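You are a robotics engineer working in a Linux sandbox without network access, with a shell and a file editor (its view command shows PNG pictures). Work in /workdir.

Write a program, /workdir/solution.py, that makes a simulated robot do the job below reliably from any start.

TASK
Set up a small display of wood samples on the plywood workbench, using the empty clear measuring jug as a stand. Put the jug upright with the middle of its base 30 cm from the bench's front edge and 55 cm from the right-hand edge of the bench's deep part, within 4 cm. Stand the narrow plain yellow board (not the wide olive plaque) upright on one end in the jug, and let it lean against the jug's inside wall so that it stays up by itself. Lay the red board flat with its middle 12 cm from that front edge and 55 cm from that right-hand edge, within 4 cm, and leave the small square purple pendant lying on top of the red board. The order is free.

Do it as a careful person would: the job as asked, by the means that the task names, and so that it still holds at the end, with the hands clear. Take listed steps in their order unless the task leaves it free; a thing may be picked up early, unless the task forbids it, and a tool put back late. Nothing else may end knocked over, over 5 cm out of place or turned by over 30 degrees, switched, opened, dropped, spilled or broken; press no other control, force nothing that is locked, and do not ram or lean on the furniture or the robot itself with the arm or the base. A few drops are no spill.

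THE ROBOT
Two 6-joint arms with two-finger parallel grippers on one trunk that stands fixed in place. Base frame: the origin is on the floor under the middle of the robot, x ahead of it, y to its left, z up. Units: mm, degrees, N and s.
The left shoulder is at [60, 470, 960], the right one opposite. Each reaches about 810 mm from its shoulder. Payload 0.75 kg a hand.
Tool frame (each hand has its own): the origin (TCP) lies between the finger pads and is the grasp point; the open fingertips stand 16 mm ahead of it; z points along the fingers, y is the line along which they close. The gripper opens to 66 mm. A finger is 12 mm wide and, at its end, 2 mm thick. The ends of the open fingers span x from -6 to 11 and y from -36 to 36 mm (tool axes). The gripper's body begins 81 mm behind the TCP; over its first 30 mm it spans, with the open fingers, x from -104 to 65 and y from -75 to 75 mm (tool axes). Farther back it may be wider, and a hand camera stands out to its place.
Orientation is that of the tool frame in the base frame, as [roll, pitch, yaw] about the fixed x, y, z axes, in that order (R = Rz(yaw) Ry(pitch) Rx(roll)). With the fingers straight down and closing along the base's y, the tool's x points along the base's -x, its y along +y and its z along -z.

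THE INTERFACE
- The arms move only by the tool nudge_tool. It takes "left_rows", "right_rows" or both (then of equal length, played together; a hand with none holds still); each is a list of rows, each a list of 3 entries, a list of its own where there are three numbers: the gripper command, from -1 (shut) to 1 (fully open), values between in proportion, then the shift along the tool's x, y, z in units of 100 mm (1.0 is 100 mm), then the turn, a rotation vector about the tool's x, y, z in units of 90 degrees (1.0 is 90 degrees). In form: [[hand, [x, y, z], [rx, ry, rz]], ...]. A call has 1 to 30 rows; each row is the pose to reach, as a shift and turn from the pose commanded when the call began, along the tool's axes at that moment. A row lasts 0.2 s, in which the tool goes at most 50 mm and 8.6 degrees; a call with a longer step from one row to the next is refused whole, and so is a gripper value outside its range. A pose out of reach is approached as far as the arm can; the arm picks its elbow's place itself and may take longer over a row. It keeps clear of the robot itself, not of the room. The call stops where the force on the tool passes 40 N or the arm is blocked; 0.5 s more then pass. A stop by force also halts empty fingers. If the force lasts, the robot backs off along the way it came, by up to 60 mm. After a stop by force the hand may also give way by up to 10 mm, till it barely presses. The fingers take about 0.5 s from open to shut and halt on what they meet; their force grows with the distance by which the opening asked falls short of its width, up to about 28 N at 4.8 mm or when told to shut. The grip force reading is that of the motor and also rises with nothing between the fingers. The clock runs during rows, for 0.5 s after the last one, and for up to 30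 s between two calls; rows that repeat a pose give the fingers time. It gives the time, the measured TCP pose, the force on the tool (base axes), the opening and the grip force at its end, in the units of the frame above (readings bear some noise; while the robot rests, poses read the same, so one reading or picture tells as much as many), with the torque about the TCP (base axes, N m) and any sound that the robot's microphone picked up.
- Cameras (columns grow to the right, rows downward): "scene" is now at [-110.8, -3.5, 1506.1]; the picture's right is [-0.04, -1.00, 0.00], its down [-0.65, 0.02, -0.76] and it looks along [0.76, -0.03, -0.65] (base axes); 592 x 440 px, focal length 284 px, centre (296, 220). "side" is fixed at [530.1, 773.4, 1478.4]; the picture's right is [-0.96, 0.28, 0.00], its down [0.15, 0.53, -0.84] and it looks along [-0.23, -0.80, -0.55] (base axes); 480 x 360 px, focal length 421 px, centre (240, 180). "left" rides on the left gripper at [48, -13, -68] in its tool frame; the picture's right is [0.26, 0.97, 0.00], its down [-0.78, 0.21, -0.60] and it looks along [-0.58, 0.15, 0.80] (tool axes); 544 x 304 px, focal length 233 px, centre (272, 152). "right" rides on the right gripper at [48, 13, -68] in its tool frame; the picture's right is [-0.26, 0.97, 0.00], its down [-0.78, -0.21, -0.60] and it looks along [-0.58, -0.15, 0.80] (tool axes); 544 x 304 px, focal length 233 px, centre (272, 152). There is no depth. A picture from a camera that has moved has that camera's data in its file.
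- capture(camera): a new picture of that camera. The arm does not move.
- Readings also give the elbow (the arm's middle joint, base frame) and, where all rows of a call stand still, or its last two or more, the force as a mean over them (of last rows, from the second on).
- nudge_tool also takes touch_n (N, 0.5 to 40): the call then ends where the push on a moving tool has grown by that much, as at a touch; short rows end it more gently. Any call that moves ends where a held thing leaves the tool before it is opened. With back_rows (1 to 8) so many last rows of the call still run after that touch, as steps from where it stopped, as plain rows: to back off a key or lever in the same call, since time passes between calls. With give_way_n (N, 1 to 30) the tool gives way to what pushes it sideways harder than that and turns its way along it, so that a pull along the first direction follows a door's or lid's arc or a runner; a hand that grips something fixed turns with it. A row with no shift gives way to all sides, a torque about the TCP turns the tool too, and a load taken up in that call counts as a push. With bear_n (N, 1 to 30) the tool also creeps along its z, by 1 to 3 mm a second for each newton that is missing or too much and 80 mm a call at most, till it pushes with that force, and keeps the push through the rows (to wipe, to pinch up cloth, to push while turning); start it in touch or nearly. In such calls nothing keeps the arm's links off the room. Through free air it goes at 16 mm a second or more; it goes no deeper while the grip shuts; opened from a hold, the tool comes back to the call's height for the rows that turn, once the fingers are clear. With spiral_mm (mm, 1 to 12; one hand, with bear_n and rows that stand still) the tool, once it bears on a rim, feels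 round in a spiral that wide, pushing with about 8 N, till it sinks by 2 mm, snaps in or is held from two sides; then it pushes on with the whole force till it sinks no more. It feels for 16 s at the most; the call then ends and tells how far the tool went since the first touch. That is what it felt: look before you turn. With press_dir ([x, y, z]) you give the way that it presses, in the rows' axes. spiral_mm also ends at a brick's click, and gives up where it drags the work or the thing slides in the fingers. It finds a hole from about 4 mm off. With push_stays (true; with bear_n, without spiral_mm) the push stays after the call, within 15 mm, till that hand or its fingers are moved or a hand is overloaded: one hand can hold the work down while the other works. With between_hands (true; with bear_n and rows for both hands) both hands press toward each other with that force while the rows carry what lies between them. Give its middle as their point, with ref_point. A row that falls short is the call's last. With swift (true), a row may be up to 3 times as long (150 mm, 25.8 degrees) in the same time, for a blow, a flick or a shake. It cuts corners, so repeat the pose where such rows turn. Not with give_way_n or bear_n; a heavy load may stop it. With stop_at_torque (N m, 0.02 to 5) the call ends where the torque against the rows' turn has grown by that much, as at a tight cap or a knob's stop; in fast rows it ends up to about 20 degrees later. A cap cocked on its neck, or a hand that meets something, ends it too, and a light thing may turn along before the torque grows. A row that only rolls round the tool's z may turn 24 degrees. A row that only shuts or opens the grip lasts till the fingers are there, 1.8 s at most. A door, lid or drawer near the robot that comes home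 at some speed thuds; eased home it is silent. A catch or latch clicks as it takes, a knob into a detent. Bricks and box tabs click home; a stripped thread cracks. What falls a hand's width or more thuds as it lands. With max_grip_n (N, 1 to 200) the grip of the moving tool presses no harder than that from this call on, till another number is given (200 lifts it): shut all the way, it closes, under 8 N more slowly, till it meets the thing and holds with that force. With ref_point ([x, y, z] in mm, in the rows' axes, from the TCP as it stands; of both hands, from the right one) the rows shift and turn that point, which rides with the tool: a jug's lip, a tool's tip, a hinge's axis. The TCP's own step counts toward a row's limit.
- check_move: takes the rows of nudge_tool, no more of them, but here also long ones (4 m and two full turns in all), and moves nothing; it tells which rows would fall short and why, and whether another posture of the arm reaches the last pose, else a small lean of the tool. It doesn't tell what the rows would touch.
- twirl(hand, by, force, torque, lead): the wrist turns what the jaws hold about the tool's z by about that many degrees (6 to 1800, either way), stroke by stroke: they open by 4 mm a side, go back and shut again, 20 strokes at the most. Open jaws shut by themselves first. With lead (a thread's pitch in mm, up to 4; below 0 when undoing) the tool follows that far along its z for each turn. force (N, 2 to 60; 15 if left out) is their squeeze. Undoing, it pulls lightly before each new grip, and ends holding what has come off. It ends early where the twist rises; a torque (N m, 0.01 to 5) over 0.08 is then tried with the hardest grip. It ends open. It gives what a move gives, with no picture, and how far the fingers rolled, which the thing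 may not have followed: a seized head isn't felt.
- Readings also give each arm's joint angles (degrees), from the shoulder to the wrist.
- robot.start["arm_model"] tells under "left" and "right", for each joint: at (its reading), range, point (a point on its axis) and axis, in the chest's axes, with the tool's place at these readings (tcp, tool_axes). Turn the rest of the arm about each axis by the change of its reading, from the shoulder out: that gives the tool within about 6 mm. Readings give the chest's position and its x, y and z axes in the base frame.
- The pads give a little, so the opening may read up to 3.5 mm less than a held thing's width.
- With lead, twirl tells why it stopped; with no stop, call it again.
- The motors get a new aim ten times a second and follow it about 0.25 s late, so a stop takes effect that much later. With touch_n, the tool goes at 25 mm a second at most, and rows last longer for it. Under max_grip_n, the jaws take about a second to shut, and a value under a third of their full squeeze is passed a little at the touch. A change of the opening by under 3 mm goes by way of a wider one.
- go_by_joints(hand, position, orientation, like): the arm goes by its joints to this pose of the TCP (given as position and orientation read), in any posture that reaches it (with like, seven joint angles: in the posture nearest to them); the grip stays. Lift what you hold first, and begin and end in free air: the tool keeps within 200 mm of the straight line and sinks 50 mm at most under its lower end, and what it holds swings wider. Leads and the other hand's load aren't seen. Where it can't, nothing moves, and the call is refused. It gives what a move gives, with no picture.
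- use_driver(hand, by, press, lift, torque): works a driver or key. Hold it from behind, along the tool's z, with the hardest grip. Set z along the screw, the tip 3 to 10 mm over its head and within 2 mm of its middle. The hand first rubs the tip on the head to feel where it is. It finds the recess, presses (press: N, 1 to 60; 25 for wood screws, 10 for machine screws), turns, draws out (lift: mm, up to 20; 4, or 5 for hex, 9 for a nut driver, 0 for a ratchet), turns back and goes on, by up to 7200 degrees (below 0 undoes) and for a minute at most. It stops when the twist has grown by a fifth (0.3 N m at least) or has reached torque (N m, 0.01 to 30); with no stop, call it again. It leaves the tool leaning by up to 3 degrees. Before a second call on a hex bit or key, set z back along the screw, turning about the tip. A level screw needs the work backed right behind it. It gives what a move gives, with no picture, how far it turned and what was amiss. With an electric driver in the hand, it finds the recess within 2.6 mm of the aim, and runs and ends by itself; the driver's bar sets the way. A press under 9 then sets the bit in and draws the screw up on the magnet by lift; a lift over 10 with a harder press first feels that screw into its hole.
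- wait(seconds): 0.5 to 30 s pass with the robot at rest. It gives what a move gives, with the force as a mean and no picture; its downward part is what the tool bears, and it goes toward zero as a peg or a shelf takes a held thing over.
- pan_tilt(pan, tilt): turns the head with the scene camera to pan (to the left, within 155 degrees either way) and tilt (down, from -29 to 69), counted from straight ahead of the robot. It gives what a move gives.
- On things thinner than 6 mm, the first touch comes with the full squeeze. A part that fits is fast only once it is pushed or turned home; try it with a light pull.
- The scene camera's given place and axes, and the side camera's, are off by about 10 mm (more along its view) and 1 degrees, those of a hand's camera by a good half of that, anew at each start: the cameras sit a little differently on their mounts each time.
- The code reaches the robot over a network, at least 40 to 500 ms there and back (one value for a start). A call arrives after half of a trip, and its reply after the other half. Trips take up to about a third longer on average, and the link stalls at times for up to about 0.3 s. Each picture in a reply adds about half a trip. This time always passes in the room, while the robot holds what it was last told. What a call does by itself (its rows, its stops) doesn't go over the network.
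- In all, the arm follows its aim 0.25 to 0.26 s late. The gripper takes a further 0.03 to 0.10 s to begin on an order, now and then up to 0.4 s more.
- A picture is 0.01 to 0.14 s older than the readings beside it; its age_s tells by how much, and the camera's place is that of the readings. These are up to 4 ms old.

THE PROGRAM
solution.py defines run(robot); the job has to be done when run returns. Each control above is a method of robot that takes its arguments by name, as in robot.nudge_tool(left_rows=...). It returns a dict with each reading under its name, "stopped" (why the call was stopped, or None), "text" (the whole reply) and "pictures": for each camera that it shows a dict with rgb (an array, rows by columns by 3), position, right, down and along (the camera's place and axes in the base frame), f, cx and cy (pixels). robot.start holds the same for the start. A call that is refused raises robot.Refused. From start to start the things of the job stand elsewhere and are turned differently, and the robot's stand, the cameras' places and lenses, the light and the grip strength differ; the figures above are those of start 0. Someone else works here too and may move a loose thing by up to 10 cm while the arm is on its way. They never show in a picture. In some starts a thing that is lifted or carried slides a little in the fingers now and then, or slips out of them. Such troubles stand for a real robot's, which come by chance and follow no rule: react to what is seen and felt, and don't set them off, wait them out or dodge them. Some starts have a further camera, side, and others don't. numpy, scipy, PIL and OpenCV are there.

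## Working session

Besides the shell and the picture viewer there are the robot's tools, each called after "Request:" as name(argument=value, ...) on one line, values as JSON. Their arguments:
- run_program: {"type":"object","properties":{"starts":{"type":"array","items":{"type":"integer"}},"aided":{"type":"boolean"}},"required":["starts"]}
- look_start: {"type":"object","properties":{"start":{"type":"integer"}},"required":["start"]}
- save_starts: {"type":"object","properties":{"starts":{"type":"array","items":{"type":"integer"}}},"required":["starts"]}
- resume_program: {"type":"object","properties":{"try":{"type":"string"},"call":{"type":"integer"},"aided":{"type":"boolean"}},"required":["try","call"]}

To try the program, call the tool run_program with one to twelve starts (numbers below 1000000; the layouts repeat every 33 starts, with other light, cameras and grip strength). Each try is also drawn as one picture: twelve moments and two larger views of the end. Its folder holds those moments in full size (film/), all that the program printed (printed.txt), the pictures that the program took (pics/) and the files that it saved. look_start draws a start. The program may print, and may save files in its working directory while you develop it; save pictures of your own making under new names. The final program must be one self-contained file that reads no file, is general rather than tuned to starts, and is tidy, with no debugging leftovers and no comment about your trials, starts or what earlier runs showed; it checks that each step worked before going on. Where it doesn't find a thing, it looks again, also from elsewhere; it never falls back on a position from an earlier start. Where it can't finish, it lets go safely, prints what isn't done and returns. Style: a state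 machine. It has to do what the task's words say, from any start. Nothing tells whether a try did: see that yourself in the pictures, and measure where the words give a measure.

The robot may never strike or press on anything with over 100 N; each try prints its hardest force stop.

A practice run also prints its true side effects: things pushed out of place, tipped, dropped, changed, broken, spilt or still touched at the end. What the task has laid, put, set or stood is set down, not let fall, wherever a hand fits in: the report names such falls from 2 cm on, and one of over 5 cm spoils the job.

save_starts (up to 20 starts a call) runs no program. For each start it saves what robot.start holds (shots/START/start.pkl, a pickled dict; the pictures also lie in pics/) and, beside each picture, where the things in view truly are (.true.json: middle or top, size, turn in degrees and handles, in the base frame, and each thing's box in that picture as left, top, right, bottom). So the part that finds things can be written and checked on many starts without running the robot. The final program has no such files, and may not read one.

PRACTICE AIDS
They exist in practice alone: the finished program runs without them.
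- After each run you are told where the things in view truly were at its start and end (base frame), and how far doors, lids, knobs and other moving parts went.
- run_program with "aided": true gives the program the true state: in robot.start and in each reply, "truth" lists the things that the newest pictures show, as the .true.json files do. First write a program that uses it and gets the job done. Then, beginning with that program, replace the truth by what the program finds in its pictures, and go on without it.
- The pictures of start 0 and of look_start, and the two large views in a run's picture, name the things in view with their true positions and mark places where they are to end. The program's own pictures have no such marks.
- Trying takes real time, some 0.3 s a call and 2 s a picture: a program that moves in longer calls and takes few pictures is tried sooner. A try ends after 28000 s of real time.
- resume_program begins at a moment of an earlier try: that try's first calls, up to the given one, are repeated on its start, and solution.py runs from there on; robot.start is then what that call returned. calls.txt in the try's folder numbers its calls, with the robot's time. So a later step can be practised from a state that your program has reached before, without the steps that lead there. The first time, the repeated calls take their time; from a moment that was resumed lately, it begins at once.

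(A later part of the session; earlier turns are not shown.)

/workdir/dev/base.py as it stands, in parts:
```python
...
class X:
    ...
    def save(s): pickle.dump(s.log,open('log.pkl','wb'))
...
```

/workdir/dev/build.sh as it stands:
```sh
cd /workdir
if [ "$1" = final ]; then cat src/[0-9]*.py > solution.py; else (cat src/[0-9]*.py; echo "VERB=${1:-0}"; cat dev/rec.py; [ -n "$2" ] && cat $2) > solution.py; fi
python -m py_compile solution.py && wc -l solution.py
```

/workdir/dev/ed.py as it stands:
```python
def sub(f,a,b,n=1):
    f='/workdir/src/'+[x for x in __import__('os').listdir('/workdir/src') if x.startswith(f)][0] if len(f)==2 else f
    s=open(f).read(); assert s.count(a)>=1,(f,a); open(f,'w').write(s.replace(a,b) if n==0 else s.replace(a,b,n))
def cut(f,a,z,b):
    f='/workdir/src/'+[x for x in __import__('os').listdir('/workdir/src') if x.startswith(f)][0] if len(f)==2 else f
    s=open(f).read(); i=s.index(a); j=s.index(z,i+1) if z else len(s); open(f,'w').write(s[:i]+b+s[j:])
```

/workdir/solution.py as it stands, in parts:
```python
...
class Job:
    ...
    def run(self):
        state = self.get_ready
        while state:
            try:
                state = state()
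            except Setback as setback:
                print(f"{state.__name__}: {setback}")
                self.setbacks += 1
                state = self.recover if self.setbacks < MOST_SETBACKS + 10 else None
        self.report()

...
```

View /workdir/runs/025_start38/film.png

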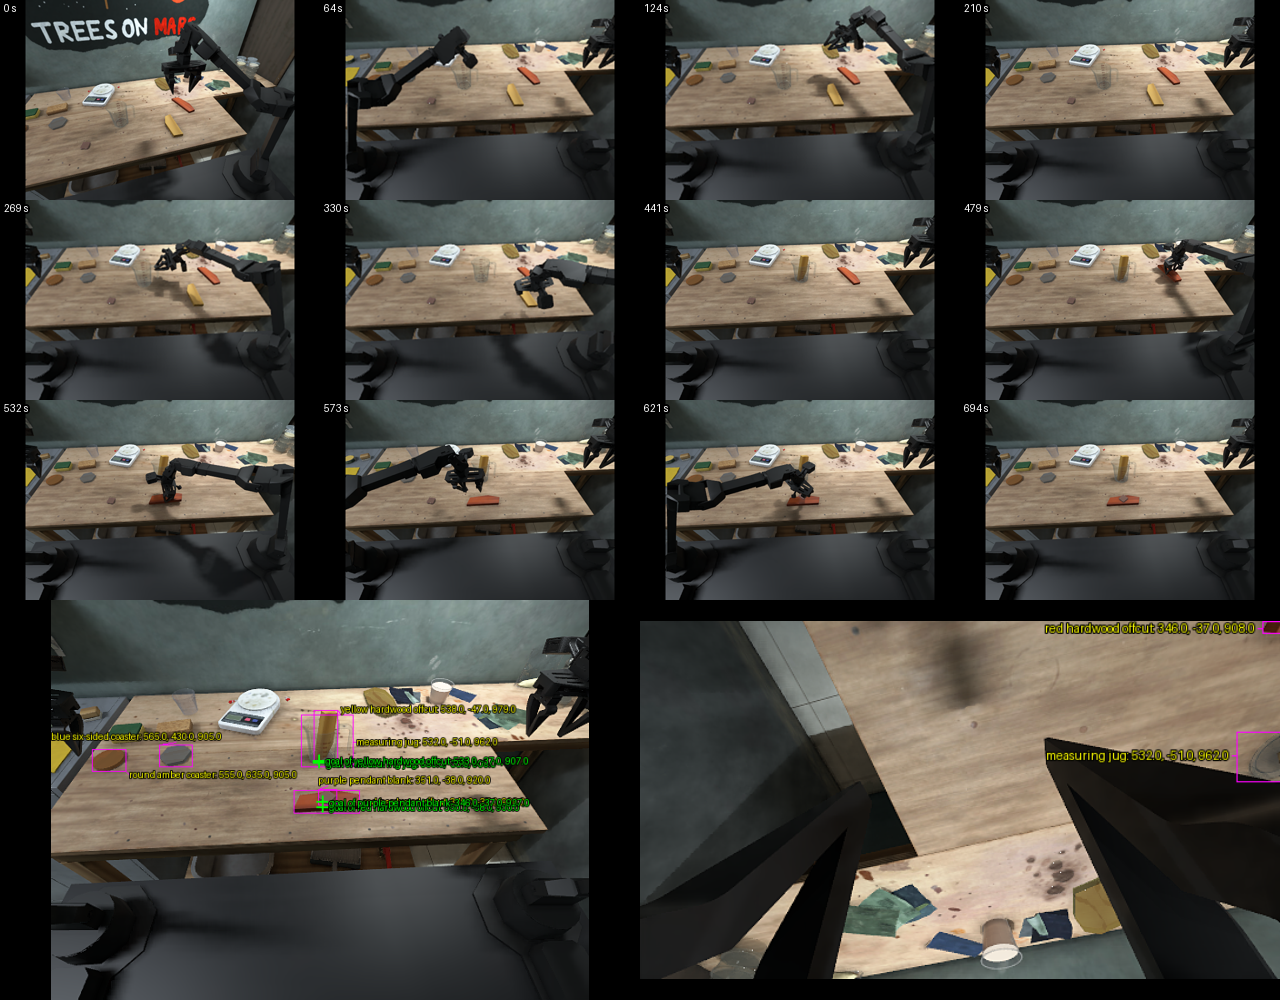

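```bash
cd /workdir; for s in 51 66; do echo == $s; cat runs/025_start$s/printed.txt; ls -l --time-style=full-iso runs/025_start$s/pics | tail -n 2; done; for s in 38 39 41 50 67 68; do ls -l --time-style=full-iso runs/025_start$s/printed.txt runs/025_start$s/log.pkl; done
```

```text
== 51
  84 jug r [83, 0, 103] -> [528, -32, 901]
  134 yel r [3, 0, 8] -> [299, -204, 910]
  176 yel r [-64, -2, 9] -> [510, -33, 984]
   examine 227 left 0.68 [514, -38, 977] yaw 59 up [-0.99, -0.14, 0.02] TRUE [512.0, -41.0, 980.0] yaw 65.0 tilt 90
  234 red r [-2, -2, 12] -> [348, -33, 909]
  287 pen l [0, -1, 17] -> [348, -35, 921]
   down 323 [ 1.   2.5 -2.4] [-3.7, 5.9, 3.7]
-rw-r--r-- 1 agent agent    196 1970-01-01 00:00:00.000000000 +0000 359_scene.json
-rw-r--r-- 1 agent agent 360635 1970-01-01 00:00:00.000000000 +0000 359_scene.png
== 66
  82 jug l [-9, -48, 115] -> [529, 166, 900]
  131 yel l [-58, -2, 10] -> [530, 157, 983]
  196 red r [-4, -3, 10] -> [301, -6, 908]
  240 red l [-2, -2, 12] -> [349, 165, 908]
  291 pen l [0, 3, 14] -> [348, 163, 920]
-rw-r--r-- 1 agent agent    199 1970-01-01 00:00:00.000000000 +0000 327_left.json
-rw-r--r-- 1 agent agent 190831 1970-01-01 00:00:00.000000000 +0000 327_left.png
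-rw-r--r-- 1 agent agent 50524938 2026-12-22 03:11:37.013678634 +0000 runs/025_start38/log.pkl
-rw-r--r-- 1 agent agent     1552 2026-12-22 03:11:36.849740818 +0000 runs/025_start38/printed.txt
-rw-r--r-- 1 agent agent 43992139 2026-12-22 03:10:38.617678634 +0000 runs/025_start39/log.pkl
-rw-r--r-- 1 agent agent      914 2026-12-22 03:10:38.373678634 +0000 runs/025_start39/printed.txt
-rw-r--r-- 1 agent agent 43994422 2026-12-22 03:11:14.217678634 +0000 runs/025_start41/log.pkl
-rw-r--r-- 1 agent agent      981 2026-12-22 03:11:14.157678634 +0000 runs/025_start41/printed.txt
-rw-r--r-- 1 agent agent 41012445 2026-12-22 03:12:52.345678634 +0000 runs/025_start50/log.pkl
-rw-r--r-- 1 agent agent      345 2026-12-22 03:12:52.289678634 +0000 runs/025_start50/printed.txt
-rw-r--r-- 1 agent agent 47514177 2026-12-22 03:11:36.937678634 +0000 runs/025_start67/log.pkl
-rw-r--r-- 1 agent agent      618 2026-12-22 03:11:36.849740818 +0000 runs/025_start67/printed.txt
-rw-r--r-- 1 agent agent 41011598 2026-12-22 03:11:38.313678634 +0000 runs/025_start68/log.pkl
-rw-r--r-- 1 agent agent      336 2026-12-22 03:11:38.257678634 +0000 runs/025_start68/printed.txt
```

```bash
cd /workdir; cat > /tmp/e3.py <<'EOF'
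exec(open('/workdir/dev/ed.py').read())
sub('80','''            except Setback as setback:
''','''            except (Setback, ValueError, cv2.error) as setback:         # a fit that breaks down is a setback too
''')
EOF
python /tmp/e3.py; bash dev/build.sh final; awk 'length>120{print FILENAME": "FNR}' solution.py; grep -nE "truth|open\(|pickle|VERB|import" solution.py; python - <<'EOF'
import ast,re,collections
s=open('/workdir/solution.py').read(); t=ast.parse(s)
words=collections.Counter(re.findall(r'[A-Za-z_]\w*',s))
names={n.name for n in ast.walk(t) if isinstance(n,(ast.FunctionDef,ast.ClassDef))}|{n.id for n in ast.walk(t) if isinstance(n,ast.Name) and isinstance(n.ctx,ast.Store)}|{n.attr for n in ast.walk(t) if isinstance(n,ast.Attribute) and isinstance(n.ctx,ast.Store)}|{a.name for n in ast.walk(t) if isinstance(n,ast.ImportFrom) for a in n.names}
print('used once:',[n for n in names if words[n]<2])
EOF
md5sum solution.py; cp solution.py dev/final_a.py
```

```text
1831 solution.py
8:import math
9:from collections import Counter, namedtuple
10:from contextlib import contextmanager
11:from functools import cached_property, lru_cache
12:from itertools import product
14:import cv2
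15:import numpy as np
16:from scipy.ndimage import map_coordinates
17:from scipy.optimize import least_squares, minimize
18:from scipy.spatial.transform import Rotation
used once: ['__call__', '__matmul__']
d1bd5ddf29b7b01dd471eb5f36f92054  solution.py
```

Request:
run_program(starts=[69,70,71,72,73,74,75,76])

```text
start 69: the program ran to its end; ended at 720 s after 322 calls; force stops 0; side effects: none; picture: runs/026_start69/film.png
truly, at the start (base frame, mm): measuring jug middle [530.0, 106.0, 962.0], turned -90.0 degrees; workbench top [640.0, 112.0, 900.0], turned -90.0 degrees; yellow hardwood offcut middle [483.0, -214.0, 909.0], turned 0.0 degrees; red hardwood offcut middle [370.0, -364.0, 908.0], turned 29.0 degrees; purple pendant blank middle [406.0, 269.0, 904.0], turned -109.0 degrees; blue six-sided coaster middle [615.0, 480.0, 905.0], turned -75.0 degrees
truly, at the end (base frame, mm): measuring jug middle [587.0, -3.0, 962.0], turned -59.0 degrees; workbench top [640.0, 112.0, 900.0], turned -90.0 degrees; yellow hardwood offcut middle [575.0, -7.0, 979.0], turned 129.0 degrees; red hardwood offcut middle [399.0, 11.0, 908.0], turned 72.0 degrees; purple pendant blank middle [395.0, 11.0, 920.0], turned -120.0 degrees; blue six-sided coaster middle [615.0, 480.0, 905.0], turned -75.0 degrees; round amber coaster middle [605.0, 685.0, 905.0], turned -20.0 degrees
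truly, parts that move: blue scale tare button slides from 0 (shut) to 2 (open) mm: -0 at the start, -0 to -0 on the way, -0 at the end; pink scale power button slides from 0 (shut) to 2 (open) mm: -0 at the start, -0 to -0 on the way, -0 at the end
The display is set up.

start 70: the program ran to its end; ended at 693 s after 298 calls; force stops 0; side effects: none; picture: runs/026_start70/film.png
truly, at the start (base frame, mm): measuring jug middle [480.0, 56.0, 962.0], turned -90.0 degrees; workbench top [590.0, 62.0, 900.0], turned -90.0 degrees; yellow hardwood offcut middle [350.0, -156.0, 909.0], turned 122.0 degrees; red hardwood offcut middle [476.0, -332.0, 908.0], turned -151.0 degrees; purple pendant blank middle [408.0, 201.0, 904.0], turned 18.0 degrees; blue six-sided coaster middle [565.0, 430.0, 905.0], turned -75.0 degrees; round amber coaster middle [555.0, 635.0, 905.0], turned -20.0 degrees
truly, at the end (base frame, mm): measuring jug middle [531.0, -49.0, 962.0], turned -90.0 degrees; workbench top [590.0, 62.0, 900.0], turned -90.0 degrees; yellow hardwood offcut middle [536.0, -46.0, 979.0], turned 121.0 degrees; red hardwood offcut middle [344.0, -36.0, 908.0], turned -88.0 degrees; purple pendant blank middle [344.0, -36.0, 920.0], turned -1.0 degrees; blue six-sided coaster middle [565.0, 430.0, 905.0], turned -75.0 degrees; round amber coaster middle [555.0, 635.0, 905.0], turned -20.0 degrees
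truly, parts that move: blue scale tare button slides from 0 (shut) to 2 (open) mm: -0 at the start, -0 to -0 on the way, -0 at the end; pink scale power button slides from 0 (shut) to 2 (open) mm: -0 at the start, -0 to -0 on the way, -0 at the end
The display is set up.

start 71: the program ran to its end; ended at 593 s after 295 calls; force stops 0; side effects: none; picture: runs/026_start71/film.png
truly, at the start (base frame, mm): measuring jug middle [480.0, 56.0, 962.0], turned -90.0 degrees; workbench top [590.0, 63.0, 900.0], turned -90.0 degrees; yellow hardwood offcut middle [377.0, -207.0, 909.0], turned 9.0 degrees; red hardwood offcut middle [540.0, -340.0, 908.0], turned -155.0 degrees; purple pendant blank middle [364.0, 247.0, 904.0], turned -148.0 degrees; blue six-sided coaster middle [565.0, 430.0, 905.0], turned -75.0 degrees; round amber coaster middle [555.0, 635.0, 905.0], turned -20.0 degrees
truly, at the end (base frame, mm): measuring jug middle [528.0, -51.0, 962.0], turned -90.0 degrees; workbench top [590.0, 63.0, 900.0], turned -90.0 degrees; yellow hardwood offcut middle [528.0, -54.0, 979.0], turned 144.0 degrees; red hardwood offcut middle [344.0, -38.0, 908.0], turned -88.0 degrees; purple pendant blank middle [348.0, -37.0, 920.0], turned 180.0 degrees; blue six-sided coaster middle [565.0, 430.0, 905.0], turned -75.0 degrees; round amber coaster middle [555.0, 635.0, 905.0], turned -20.0 degrees
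truly, parts that move: blue scale tare button slides from 0 (shut) to 2 (open) mm: -0 at the start, -0 to -0 on the way, -0 at the end; pink scale power button slides from 0 (shut) to 2 (open) mm: -0 at the start, -0 to -0 on the way, -0 at the end
The display is set up.

start 72: the program ran to its end; ended at 782 s after 378 calls; force stops 0; side effects: none; picture: runs/026_start72/film.png
truly, at the start (base frame, mm): measuring jug middle [480.0, 56.0, 962.0], turned -90.0 degrees; workbench top [590.0, 62.0, 900.0], turned -90.0 degrees; yellow hardwood offcut middle [319.0, -146.0, 909.0], turned -44.0 degrees; red hardwood offcut middle [518.0, -341.0, 908.0], turned 146.0 degrees; purple pendant blank middle [279.0, 209.0, 904.0], turned -69.0 degrees; blue six-sided coaster middle [565.0, 430.0, 905.0], turned -75.0 degrees; round amber coaster middle [555.0, 635.0, 905.0], turned -20.0 degrees
truly, at the end (base frame, mm): measuring jug middle [531.0, -50.0, 962.0], turned -91.0 degrees; workbench top [590.0, 62.0, 900.0], turned -90.0 degrees; yellow hardwood offcut middle [533.0, -52.0, 979.0], turned 149.0 degrees; red hardwood offcut middle [354.0, -38.0, 908.0], turned 81.0 degrees; purple pendant blank middle [349.0, -31.0, 920.0], turned -92.0 degrees; blue six-sided coaster middle [565.0, 430.0, 905.0], turned -75.0 degrees; round amber coaster middle [555.0, 635.0, 905.0], turned -20.0 degrees
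truly, parts that move: blue scale tare button slides from 0 (shut) to 2 (open) mm: -0 at the start, -0 to -0 on the way, -0 at the end; pink scale power button slides from 0 (shut) to 2 (open) mm: -0 at the start, -0 to -0 on the way, -0 at the end
lift: the red board is not in the fingers (they are 0 mm apart)
carry: the right arm stopped in row 11 (right hand): the held thing left the tool; the commanded pose is now the measured one
carry: the right arm stopped in row 9 (right hand): the held thing left the tool; the commanded pose is now the measured one
The display is set up.

start 73: the program ran to its end; ended at 974 s after 431 calls; force stops 0; side effects: none; picture: runs/026_start73/film.png
truly, at the start (base frame, mm): measuring jug middle [480.0, 256.0, 962.0], turned -90.0 degrees; workbench top [590.0, 263.0, 900.0], turned -90.0 degrees; yellow hardwood offcut middle [594.0, 39.0, 909.0], turned 6.0 degrees; red hardwood offcut middle [366.0, -247.0, 908.0], turned -37.0 degrees; purple pendant blank middle [370.0, 373.0, 904.0], turned 38.0 degrees
truly, at the end (base frame, mm): measuring jug middle [537.0, 153.0, 962.0], turned -59.0 degrees; workbench top [590.0, 263.0, 900.0], turned -90.0 degrees; yellow hardwood offcut middle [518.0, 169.0, 979.0], turned 13.0 degrees; red hardwood offcut middle [347.0, 164.0, 908.0], turned -89.0 degrees; purple pendant blank middle [349.0, 165.0, 920.0], turned -1.0 degrees; blue six-sided coaster middle [565.0, 630.0, 905.0], turned -75.0 degrees
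truly, parts that move: blue scale tare button slides from 0 (shut) to 2 (open) mm: -0 at the start, -0 to -0 on the way, -0 at the end; pink scale power button slides from 0 (shut) to 2 (open) mm: -0 at the start, -0 to -0 on the way, -0 at the end
The display is set up.

start 74: the program ran to its end; ended at 666 s after 315 calls; force stops 0; side effects: none; picture: runs/026_start74/film.png
truly, at the start (base frame, mm): measuring jug middle [530.0, 156.0, 962.0], turned -90.0 degrees; workbench top [640.0, 163.0, 900.0], turned -90.0 degrees; yellow hardwood offcut middle [481.0, -128.0, 909.0], turned 117.0 degrees; red hardwood offcut middle [564.0, -363.0, 908.0], turned -129.0 degrees; purple pendant blank middle [435.0, 345.0, 904.0], turned 141.0 degrees; blue six-sided coaster middle [615.0, 530.0, 905.0], turned -75.0 degrees
truly, at the end (base frame, mm): measuring jug middle [587.0, 41.0, 962.0], turned -73.0 degrees; workbench top [640.0, 163.0, 900.0], turned -90.0 degrees; yellow hardwood offcut middle [571.0, 45.0, 979.0], turned 93.0 degrees; red hardwood offcut middle [399.0, 64.0, 908.0], turned -97.0 degrees; purple pendant blank middle [399.0, 63.0, 920.0], turned 105.0 degrees; blue six-sided coaster middle [615.0, 530.0, 905.0], turned -75.0 degrees
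truly, parts that move: blue scale tare button slides from 0 (shut) to 2 (open) mm: -0 at the start, -0 to -0 on the way, -0 at the end; pink scale power button slides from 0 (shut) to 2 (open) mm: -0 at the start, -0 to -0 on the way, -0 at the end
approach: the pendant is no longer where it was
The display is set up.

start 75: the program ran to its end; ended at 730 s after 333 calls; force stops 0; side effects: none; picture: runs/026_start75/film.png
truly, at the start (base frame, mm): measuring jug middle [480.0, 56.0, 962.0], turned -90.0 degrees; workbench top [590.0, 63.0, 900.0], turned -90.0 degrees; yellow hardwood offcut middle [345.0, -130.0, 909.0], turned -103.0 degrees; red hardwood offcut middle [448.0, -359.0, 908.0], turned 61.0 degrees; purple pendant blank middle [374.0, 147.0, 904.0], turned -115.0 degrees; blue six-sided coaster middle [565.0, 430.0, 905.0], turned -75.0 degrees; round amber coaster middle [555.0, 635.0, 905.0], turned -20.0 degrees
truly, at the end (base frame, mm): measuring jug middle [531.0, -51.0, 962.0], turned -90.0 degrees; workbench top [590.0, 63.0, 900.0], turned -90.0 degrees; yellow hardwood offcut middle [516.0, -36.0, 979.0], turned 35.0 degrees; red hardwood offcut middle [355.0, -41.0, 908.0], turned 90.0 degrees; purple pendant blank middle [353.0, -40.0, 920.0], turned -119.0 degrees; blue six-sided coaster middle [565.0, 430.0, 905.0], turned -75.0 degrees; round amber coaster middle [555.0, 635.0, 905.0], turned -20.0 degrees
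truly, parts that move: blue scale tare button slides from 0 (shut) to 2 (open) mm: -0 at the start, -0 to -0 on the way, -0 at the end; pink scale power button slides from 0 (shut) to 2 (open) mm: -0 at the start, -0 to -0 on the way, -0 at the end
approach: the jug is no longer where it was
The display is set up.

start 76: the program ran to its end; ended at 692 s after 353 calls; force stops 0; side effects: none; picture: runs/026_start76/film.png
truly, at the start (base frame, mm): measuring jug middle [480.0, 56.0, 962.0], turned -90.0 degrees; workbench top [590.0, 63.0, 900.0], turned -90.0 degrees; yellow hardwood offcut middle [564.0, -246.0, 909.0], turned -83.0 degrees; red hardwood offcut middle [368.0, -236.0, 908.0], turned -58.0 degrees; purple pendant blank middle [322.0, 250.0, 904.0], turned 102.0 degrees; blue six-sided coaster middle [565.0, 430.0, 905.0], turned -75.0 degrees; round amber coaster middle [555.0, 635.0, 905.0], turned -20.0 degrees
truly, at the end (base frame, mm): measuring jug middle [527.0, -52.0, 962.0], turned -90.0 degrees; workbench top [590.0, 63.0, 900.0], turned -90.0 degrees; yellow hardwood offcut middle [529.0, -55.0, 980.0], turned 150.0 degrees; red hardwood offcut middle [342.0, -36.0, 908.0], turned -88.0 degrees; purple pendant blank middle [348.0, -36.0, 920.0], turned 90.0 degrees; blue six-sided coaster middle [565.0, 430.0, 905.0], turned -75.0 degrees; round amber coaster middle [555.0, 635.0, 905.0], turned -20.0 degrees
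truly, parts that move: blue scale tare button slides from 0 (shut) to 2 (open) mm: -0 at the start, -0 to -0 on the way, -0 at the end; pink scale power button slides from 0 (shut) to 2 (open) mm: -0 at the start, -0 to -0 on the way, -0 at the end
The display is set up.
```

```bash
cd /workdir; cat > dev/meas.py <<'EOF'
# usage: lines of "start topx topy jugx jugy jugyaw yx yy yz rx ry rz px py pz"
import sys,numpy as np
for l in sys.stdin:
    if not l.strip(): continue
    s,tx,ty,jx,jy,ja,yx,yy,yz,rx,ry,rz,px,py,pz=map(float,l.split())
    base=np.array([jx,jy])-14*np.array([np.cos(np.radians(ja)),np.sin(np.radians(ja))])
    print(f'{s:.0f}: jug off {np.hypot(*(base-[tx-60,ty-97.5])):.0f}  red off {np.hypot(rx-tx+240,ry-ty+97.5):.0f} z {rz:.0f}  yellow from axis {np.hypot(*(base-[yx,yy])):.0f} z {yz:.0f}  pendant from red {np.hypot(px-rx,py-ry):.0f} z {pz:.0f}')
EOF
cat > dev/ends.py <<'EOF'
import sys,glob
from PIL import Image,ImageDraw
runs=sys.argv[2:]; W,H=400,300; cols=4
S=Image.new('RGB',(W*cols,H*((len(runs)+cols-1)//cols)))
for i,r in enumerate(runs):
    f=sorted(glob.glob(r+'/pics/*_scene.png'))[-1]; im=Image.open(f).convert('RGB'); w,h=im.size
    a=__import__('numpy').asarray(im).astype(int); m=(a[...,0]>1.7*a[...,1])&(a[...,0]>110); m[int(h*.6):]=0; m[:int(h*.38)]=0
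    cx=int(__import__('numpy').median(m.nonzero()[1])); cy=int(__import__('numpy').median(m.nonzero()[0]))
    c=im.crop((cx-100,cy-120,cx+100,cy+30)).resize((W,H),Image.LANCZOS); ImageDraw.Draw(c).text((4,4),r.split('/')[-1],fill='yellow')
    S.paste(c,(i%cols*W,i//cols*H))
S.save(sys.argv[1])
EOF
python dev/meas.py <<'EOF'
69 640 112 587 -3 -59 575 -7 979 399 11 908 395 11 920
70 590 62 531 -49 -90 536 -46 979 344 -36 908 344 -36 920
71 590 63 528 -51 -90 528 -54 979 344 -38 908 348 -37 920
72 590 62 531 -50 -91 533 -52 979 354 -38 908 349 -31 920
73 590 263 537 153 -59 518 169 979 347 164 908 349 165 920
74 640 163 587 41 -73 571 45 979 399 64 908 399 63 920
75 590 63 531 -51 -90 516 -36 979 355 -41 908 353 -40 920
76 590 63 527 -52 -90 529 -55 980 342 -36 908 348 -36 920
EOF
python dev/ends.py v/ends026.png runs/026_start*
```

```text
69: jug off 6  red off 4 z 908  yellow from axis 17 z 979  pendant from red 4 z 920
70: jug off 1  red off 6 z 908  yellow from axis 12 z 979  pendant from red 0 z 920
71: jug off 3  red off 7 z 908  yellow from axis 17 z 979  pendant from red 4 z 920
72: jug off 1  red off 5 z 908  yellow from axis 16 z 979  pendant from red 9 z 920
73: jug off 1  red off 3 z 908  yellow from axis 12 z 979  pendant from red 2 z 920
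74: jug off 11  red off 2 z 908  yellow from axis 15 z 979  pendant from red 1 z 920
75: jug off 3  red off 8 z 908  yellow from axis 15 z 979  pendant from red 2 z 920
76: jug off 5  red off 8 z 908  yellow from axis 17 z 980  pendant from red 6 z 920
```

View /workdir/v/ends026.png

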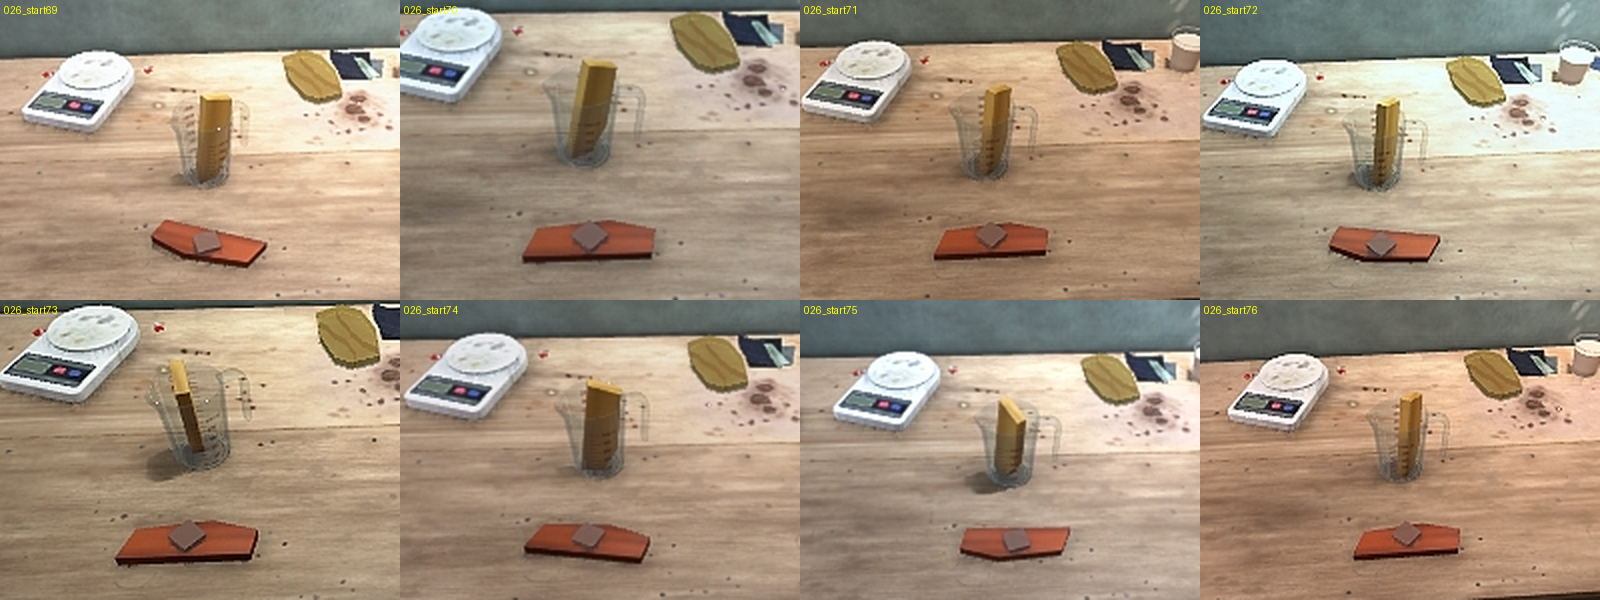

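View /workdir/runs/026_start72/film.png

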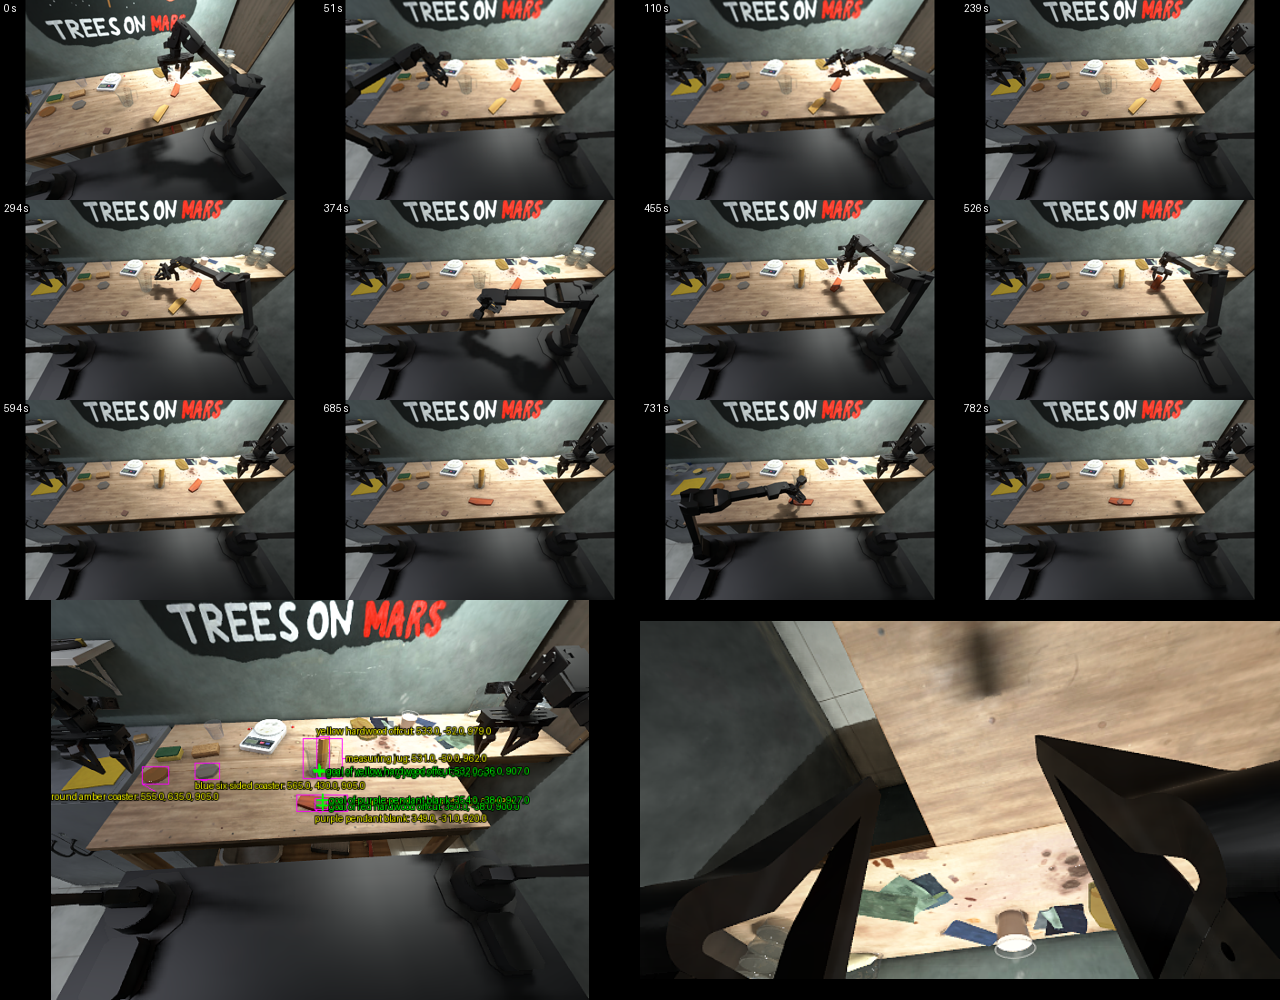

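```bash
cd /workdir; python - <<'EOF'
import glob,re
from PIL import Image,ImageDraw
calls=[l.split() for l in open('runs/026_start72/calls.txt') if l[0].isdigit()]
print([ (c[0],c[1]) for c in calls if c[2]=='go_by_joints'])
fs=[f for f in sorted(glob.glob('runs/026_start72/pics/*_right.png')) if 205<int(f.split('/')[-1][:3])<325]
print([f.split('/')[-1][:3] for f in fs])
W,H=320,179; S=Image.new('RGB',(W*5,H*((len(fs)+4)//5)))
for i,f in enumerate(fs):
    c=Image.open(f).convert('RGB').resize((W,H)); ImageDraw.Draw(c).text((4,4),f.split('/')[-1][:3],fill='yellow'); S.paste(c,(i%5*W,i//5*H))
S.save('v/h72.png')
EOF
```

```text
[]
['225', '229', '236', '251', '256', '259', '265', '278', '282', '286', '295', '307', '311', '317']
```

View /workdir/v/h72.png

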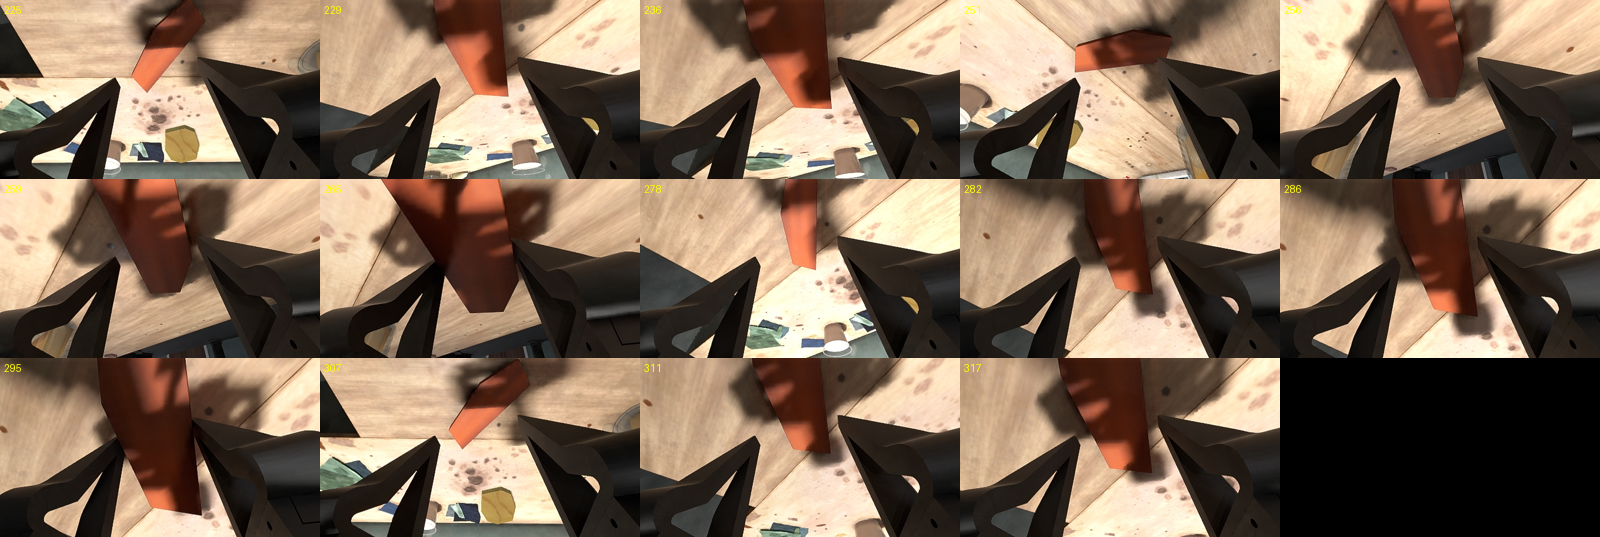

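Request:
run_program(starts=[20,21,22,23,24,25,26])

```text
start 20: the program ran to its end; ended at 686 s after 318 calls; force stops 0; side effects: none; picture: runs/027_start20/film.png
truly, at the start (base frame, mm): measuring jug middle [530.0, 106.0, 962.0], turned -90.0 degrees; workbench top [640.0, 113.0, 900.0], turned -90.0 degrees; yellow hardwood offcut middle [485.0, -122.0, 909.0], turned 8.0 degrees; red hardwood offcut middle [509.0, -402.0, 908.0], turned 22.0 degrees; purple pendant blank middle [310.0, 273.0, 904.0], turned 37.0 degrees; blue six-sided coaster middle [615.0, 480.0, 905.0], turned -75.0 degrees
truly, at the end (base frame, mm): measuring jug middle [596.0, -14.0, 962.0], turned -57.0 degrees; workbench top [640.0, 113.0, 900.0], turned -90.0 degrees; yellow hardwood offcut middle [587.0, -18.0, 979.0], turned 127.0 degrees; red hardwood offcut middle [401.0, 9.0, 908.0], turned 81.0 degrees; purple pendant blank middle [397.0, 11.0, 920.0], turned 16.0 degrees; blue six-sided coaster middle [615.0, 480.0, 905.0], turned -75.0 degrees; round amber coaster middle [605.0, 685.0, 905.0], turned -20.0 degrees
truly, parts that move: blue scale tare button slides from 0 (shut) to 2 (open) mm: -0 at the start, -0 to -0 on the way, -0 at the end; pink scale power button slides from 0 (shut) to 2 (open) mm: -0 at the start, -0 to -0 on the way, -0 at the end
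carry: the right arm stopped in row 11 (right hand): the held thing left the tool; the commanded pose is now the measured one
carry: the left arm stopped in row 29 (left hand): the held thing left the tool; the commanded pose is now the measured one
The display is set up.

start 21: the program ran to its end; ended at 740 s after 350 calls; force stops 0; side effects: none; picture: runs/027_start21/film.png
truly, at the start (base frame, mm): measuring jug middle [480.0, 156.0, 962.0], turned -90.0 degrees; workbench top [590.0, 163.0, 900.0], turned -90.0 degrees; yellow hardwood offcut middle [526.0, -96.0, 909.0], turned 150.0 degrees; red hardwood offcut middle [382.0, -275.0, 908.0], turned 79.0 degrees; purple pendant blank middle [302.0, 296.0, 904.0], turned 59.0 degrees; blue six-sided coaster middle [565.0, 530.0, 905.0], turned -75.0 degrees; round amber coaster middle [555.0, 735.0, 905.0], turned -20.0 degrees
truly, at the end (base frame, mm): measuring jug middle [535.0, 56.0, 962.0], turned -55.0 degrees; workbench top [590.0, 163.0, 900.0], turned -90.0 degrees; yellow hardwood offcut middle [527.0, 56.0, 979.0], turned 98.0 degrees; red hardwood offcut middle [352.0, 64.0, 908.0], turned 81.0 degrees; purple pendant blank middle [350.0, 66.0, 920.0], turned 46.0 degrees; blue six-sided coaster middle [565.0, 530.0, 905.0], turned -75.0 degrees; round amber coaster middle [555.0, 735.0, 905.0], turned -20.0 degrees
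truly, parts that move: blue scale tare button slides from 0 (shut) to 2 (open) mm: -0 at the start, -0 to -0 on the way, -0 at the end; pink scale power button slides from 0 (shut) to 2 (open) mm: -0 at the start, -0 to -0 on the way, -0 at the end
approach: the yellow board is no longer where it was
The display is set up.

start 22: the program ran to its end; ended at 680 s after 308 calls; force stops 0; side effects: none; picture: runs/027_start22/film.png
truly, at the start (base frame, mm): measuring jug middle [530.0, 106.0, 962.0], turned -90.0 degrees; workbench top [640.0, 113.0, 900.0], turned -90.0 degrees; yellow hardwood offcut middle [421.0, -136.0, 909.0], turned 122.0 degrees; red hardwood offcut middle [583.0, -299.0, 908.0], turned -106.0 degrees; purple pendant blank middle [475.0, 258.0, 904.0], turned -64.0 degrees; blue six-sided coaster middle [615.0, 480.0, 905.0], turned -75.0 degrees; round amber coaster middle [605.0, 685.0, 905.0], turned -20.0 degrees
truly, at the end (base frame, mm): measuring jug middle [585.0, -15.0, 962.0], turned -80.0 degrees; workbench top [640.0, 113.0, 900.0], turned -90.0 degrees; yellow hardwood offcut middle [569.0, -9.0, 979.0], turned 73.0 degrees; red hardwood offcut middle [397.0, 13.0, 908.0], turned -108.0 degrees; purple pendant blank middle [398.0, 14.0, 920.0], turned -89.0 degrees; blue six-sided coaster middle [615.0, 480.0, 905.0], turned -75.0 degrees; round amber coaster middle [605.0, 685.0, 905.0], turned -20.0 degrees
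truly, parts that move: blue scale tare button slides from 0 (shut) to 2 (open) mm: -0 at the start, -0 to -0 on the way, -0 at the end; pink scale power button slides from 0 (shut) to 2 (open) mm: -0 at the start, -0 to -0 on the way, -0 at the end
The display is set up.

start 23: the program ran to its end; ended at 658 s after 299 calls; force stops 0; side effects: none; picture: runs/027_start23/film.png
truly, at the start (base frame, mm): measuring jug middle [530.0, 106.0, 962.0], turned -90.0 degrees; workbench top [640.0, 112.0, 900.0], turned -90.0 degrees; yellow hardwood offcut middle [401.0, -162.0, 909.0], turned -22.0 degrees; red hardwood offcut middle [450.0, -323.0, 908.0], turned -122.0 degrees; purple pendant blank middle [397.0, 258.0, 904.0], turned -37.0 degrees; blue six-sided coaster middle [615.0, 480.0, 905.0], turned -75.0 degrees; round amber coaster middle [605.0, 685.0, 905.0], turned -20.0 degrees
truly, at the end (base frame, mm): measuring jug middle [582.0, -4.0, 962.0], turned -67.0 degrees; workbench top [640.0, 112.0, 900.0], turned -90.0 degrees; yellow hardwood offcut middle [577.0, -5.0, 979.0], turned 128.0 degrees; red hardwood offcut middle [393.0, 14.0, 908.0], turned -98.0 degrees; purple pendant blank middle [397.0, 14.0, 920.0], turned -29.0 degrees; blue six-sided coaster middle [615.0, 480.0, 905.0], turned -75.0 degrees; round amber coaster middle [605.0, 685.0, 905.0], turned -20.0 degrees
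truly, parts that move: blue scale tare button slides from 0 (shut) to 2 (open) mm: -0 at the start, -0 to -0 on the way, -0 at the end; pink scale power button slides from 0 (shut) to 2 (open) mm: -0 at the start, -0 to -0 on the way, -0 at the end
approach: the red board is no longer where it was
The display is set up.

start 24: the program ran to its end; ended at 670 s after 329 calls; force stops 0; side effects: none; picture: runs/027_start24/film.png
truly, at the start (base frame, mm): measuring jug middle [530.0, 106.0, 962.0], turned -90.0 degrees; yellow hardwood offcut middle [470.0, -146.0, 909.0], turned 163.0 degrees; red hardwood offcut middle [386.0, -275.0, 908.0], turned -175.0 degrees; purple pendant blank middle [317.0, 153.0, 904.0], turned 63.0 degrees; blue six-sided coaster middle [615.0, 480.0, 905.0], turned -75.0 degrees
truly, at the end (base frame, mm): measuring jug middle [579.0, 0.0, 962.0], turned -66.0 degrees; workbench top [640.0, 113.0, 900.0], turned -90.0 degrees; yellow hardwood offcut middle [574.0, 0.0, 979.0], turned 136.0 degrees; red hardwood offcut middle [396.0, 15.0, 908.0], turned -108.0 degrees; purple pendant blank middle [397.0, 13.0, 920.0], turned 61.0 degrees; blue six-sided coaster middle [615.0, 480.0, 905.0], turned -75.0 degrees; round amber coaster middle [605.0, 685.0, 905.0], turned -20.0 degrees
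truly, parts that move: blue scale tare button slides from 0 (shut) to 2 (open) mm: -0 at the start, -0 to -0 on the way, -0 at the end; pink scale power button slides from 0 (shut) to 2 (open) mm: -0 at the start, -0 to -0 on the way, -0 at the end
The display is set up.

start 25: the program ran to its end; ended at 630 s after 293 calls; force stops 0; side effects: none; picture: runs/027_start25/film.png
truly, at the start (base frame, mm): measuring jug middle [530.0, 156.0, 962.0], turned -90.0 degrees; workbench top [640.0, 163.0, 900.0], turned -90.0 degrees; yellow hardwood offcut middle [373.0, -53.0, 909.0], turned 118.0 degrees; red hardwood offcut middle [431.0, -333.0, 908.0], turned 30.0 degrees; purple pendant blank middle [332.0, 298.0, 904.0], turned 106.0 degrees; blue six-sided coaster middle [615.0, 530.0, 905.0], turned -75.0 degrees
truly, at the end (base frame, mm): measuring jug middle [583.0, 53.0, 962.0], turned -65.0 degrees; workbench top [640.0, 163.0, 900.0], turned -90.0 degrees; yellow hardwood offcut middle [567.0, 54.0, 979.0], turned 93.0 degrees; red hardwood offcut middle [401.0, 64.0, 908.0], turned 72.0 degrees; purple pendant blank middle [401.0, 64.0, 920.0], turned 75.0 degrees; blue six-sided coaster middle [615.0, 530.0, 905.0], turned -75.0 degrees
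truly, parts that move: pink scale power button slides from 0 (shut) to 2 (open) mm: -0 at the start, -0 to -0 on the way, -0 at the end; blue scale tare button slides from 0 (shut) to 2 (open) mm: -0 at the start, -0 to -0 on the way, -0 at the end
The display is set up.

start 26: the program ran to its end; ended at 658 s after 296 calls; force stops 0; side effects: none; picture: runs/027_start26/film.png
truly, at the start (base frame, mm): measuring jug middle [530.0, 106.0, 962.0], turned -90.0 degrees; workbench top [640.0, 113.0, 900.0], turned -90.0 degrees; yellow hardwood offcut middle [369.0, -209.0, 909.0], turned -54.0 degrees; red hardwood offcut middle [571.0, -341.0, 908.0], turned -55.0 degrees; purple pendant blank middle [321.0, 241.0, 904.0], turned -145.0 degrees; blue six-sided coaster middle [615.0, 480.0, 905.0], turned -75.0 degrees
truly, at the end (base frame, mm): measuring jug middle [590.0, 10.0, 962.0], turned -47.0 degrees; workbench top [640.0, 113.0, 900.0], turned -90.0 degrees; yellow hardwood offcut middle [580.0, 4.0, 980.0], turned 125.0 degrees; red hardwood offcut middle [403.0, 10.0, 908.0], turned 71.0 degrees; purple pendant blank middle [400.0, 10.0, 920.0], turned -165.0 degrees; blue six-sided coaster middle [615.0, 480.0, 905.0], turned -75.0 degrees; round amber coaster middle [605.0, 685.0, 905.0], turned -20.0 degrees
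truly, parts that move: blue scale tare button slides from 0 (shut) to 2 (open) mm: -0 at the start, -0 to -0 on the way, -0 at the end; pink scale power button slides from 0 (shut) to 2 (open) mm: -0 at the start, -0 to -0 on the way, -0 at the end
The display is set up.
```

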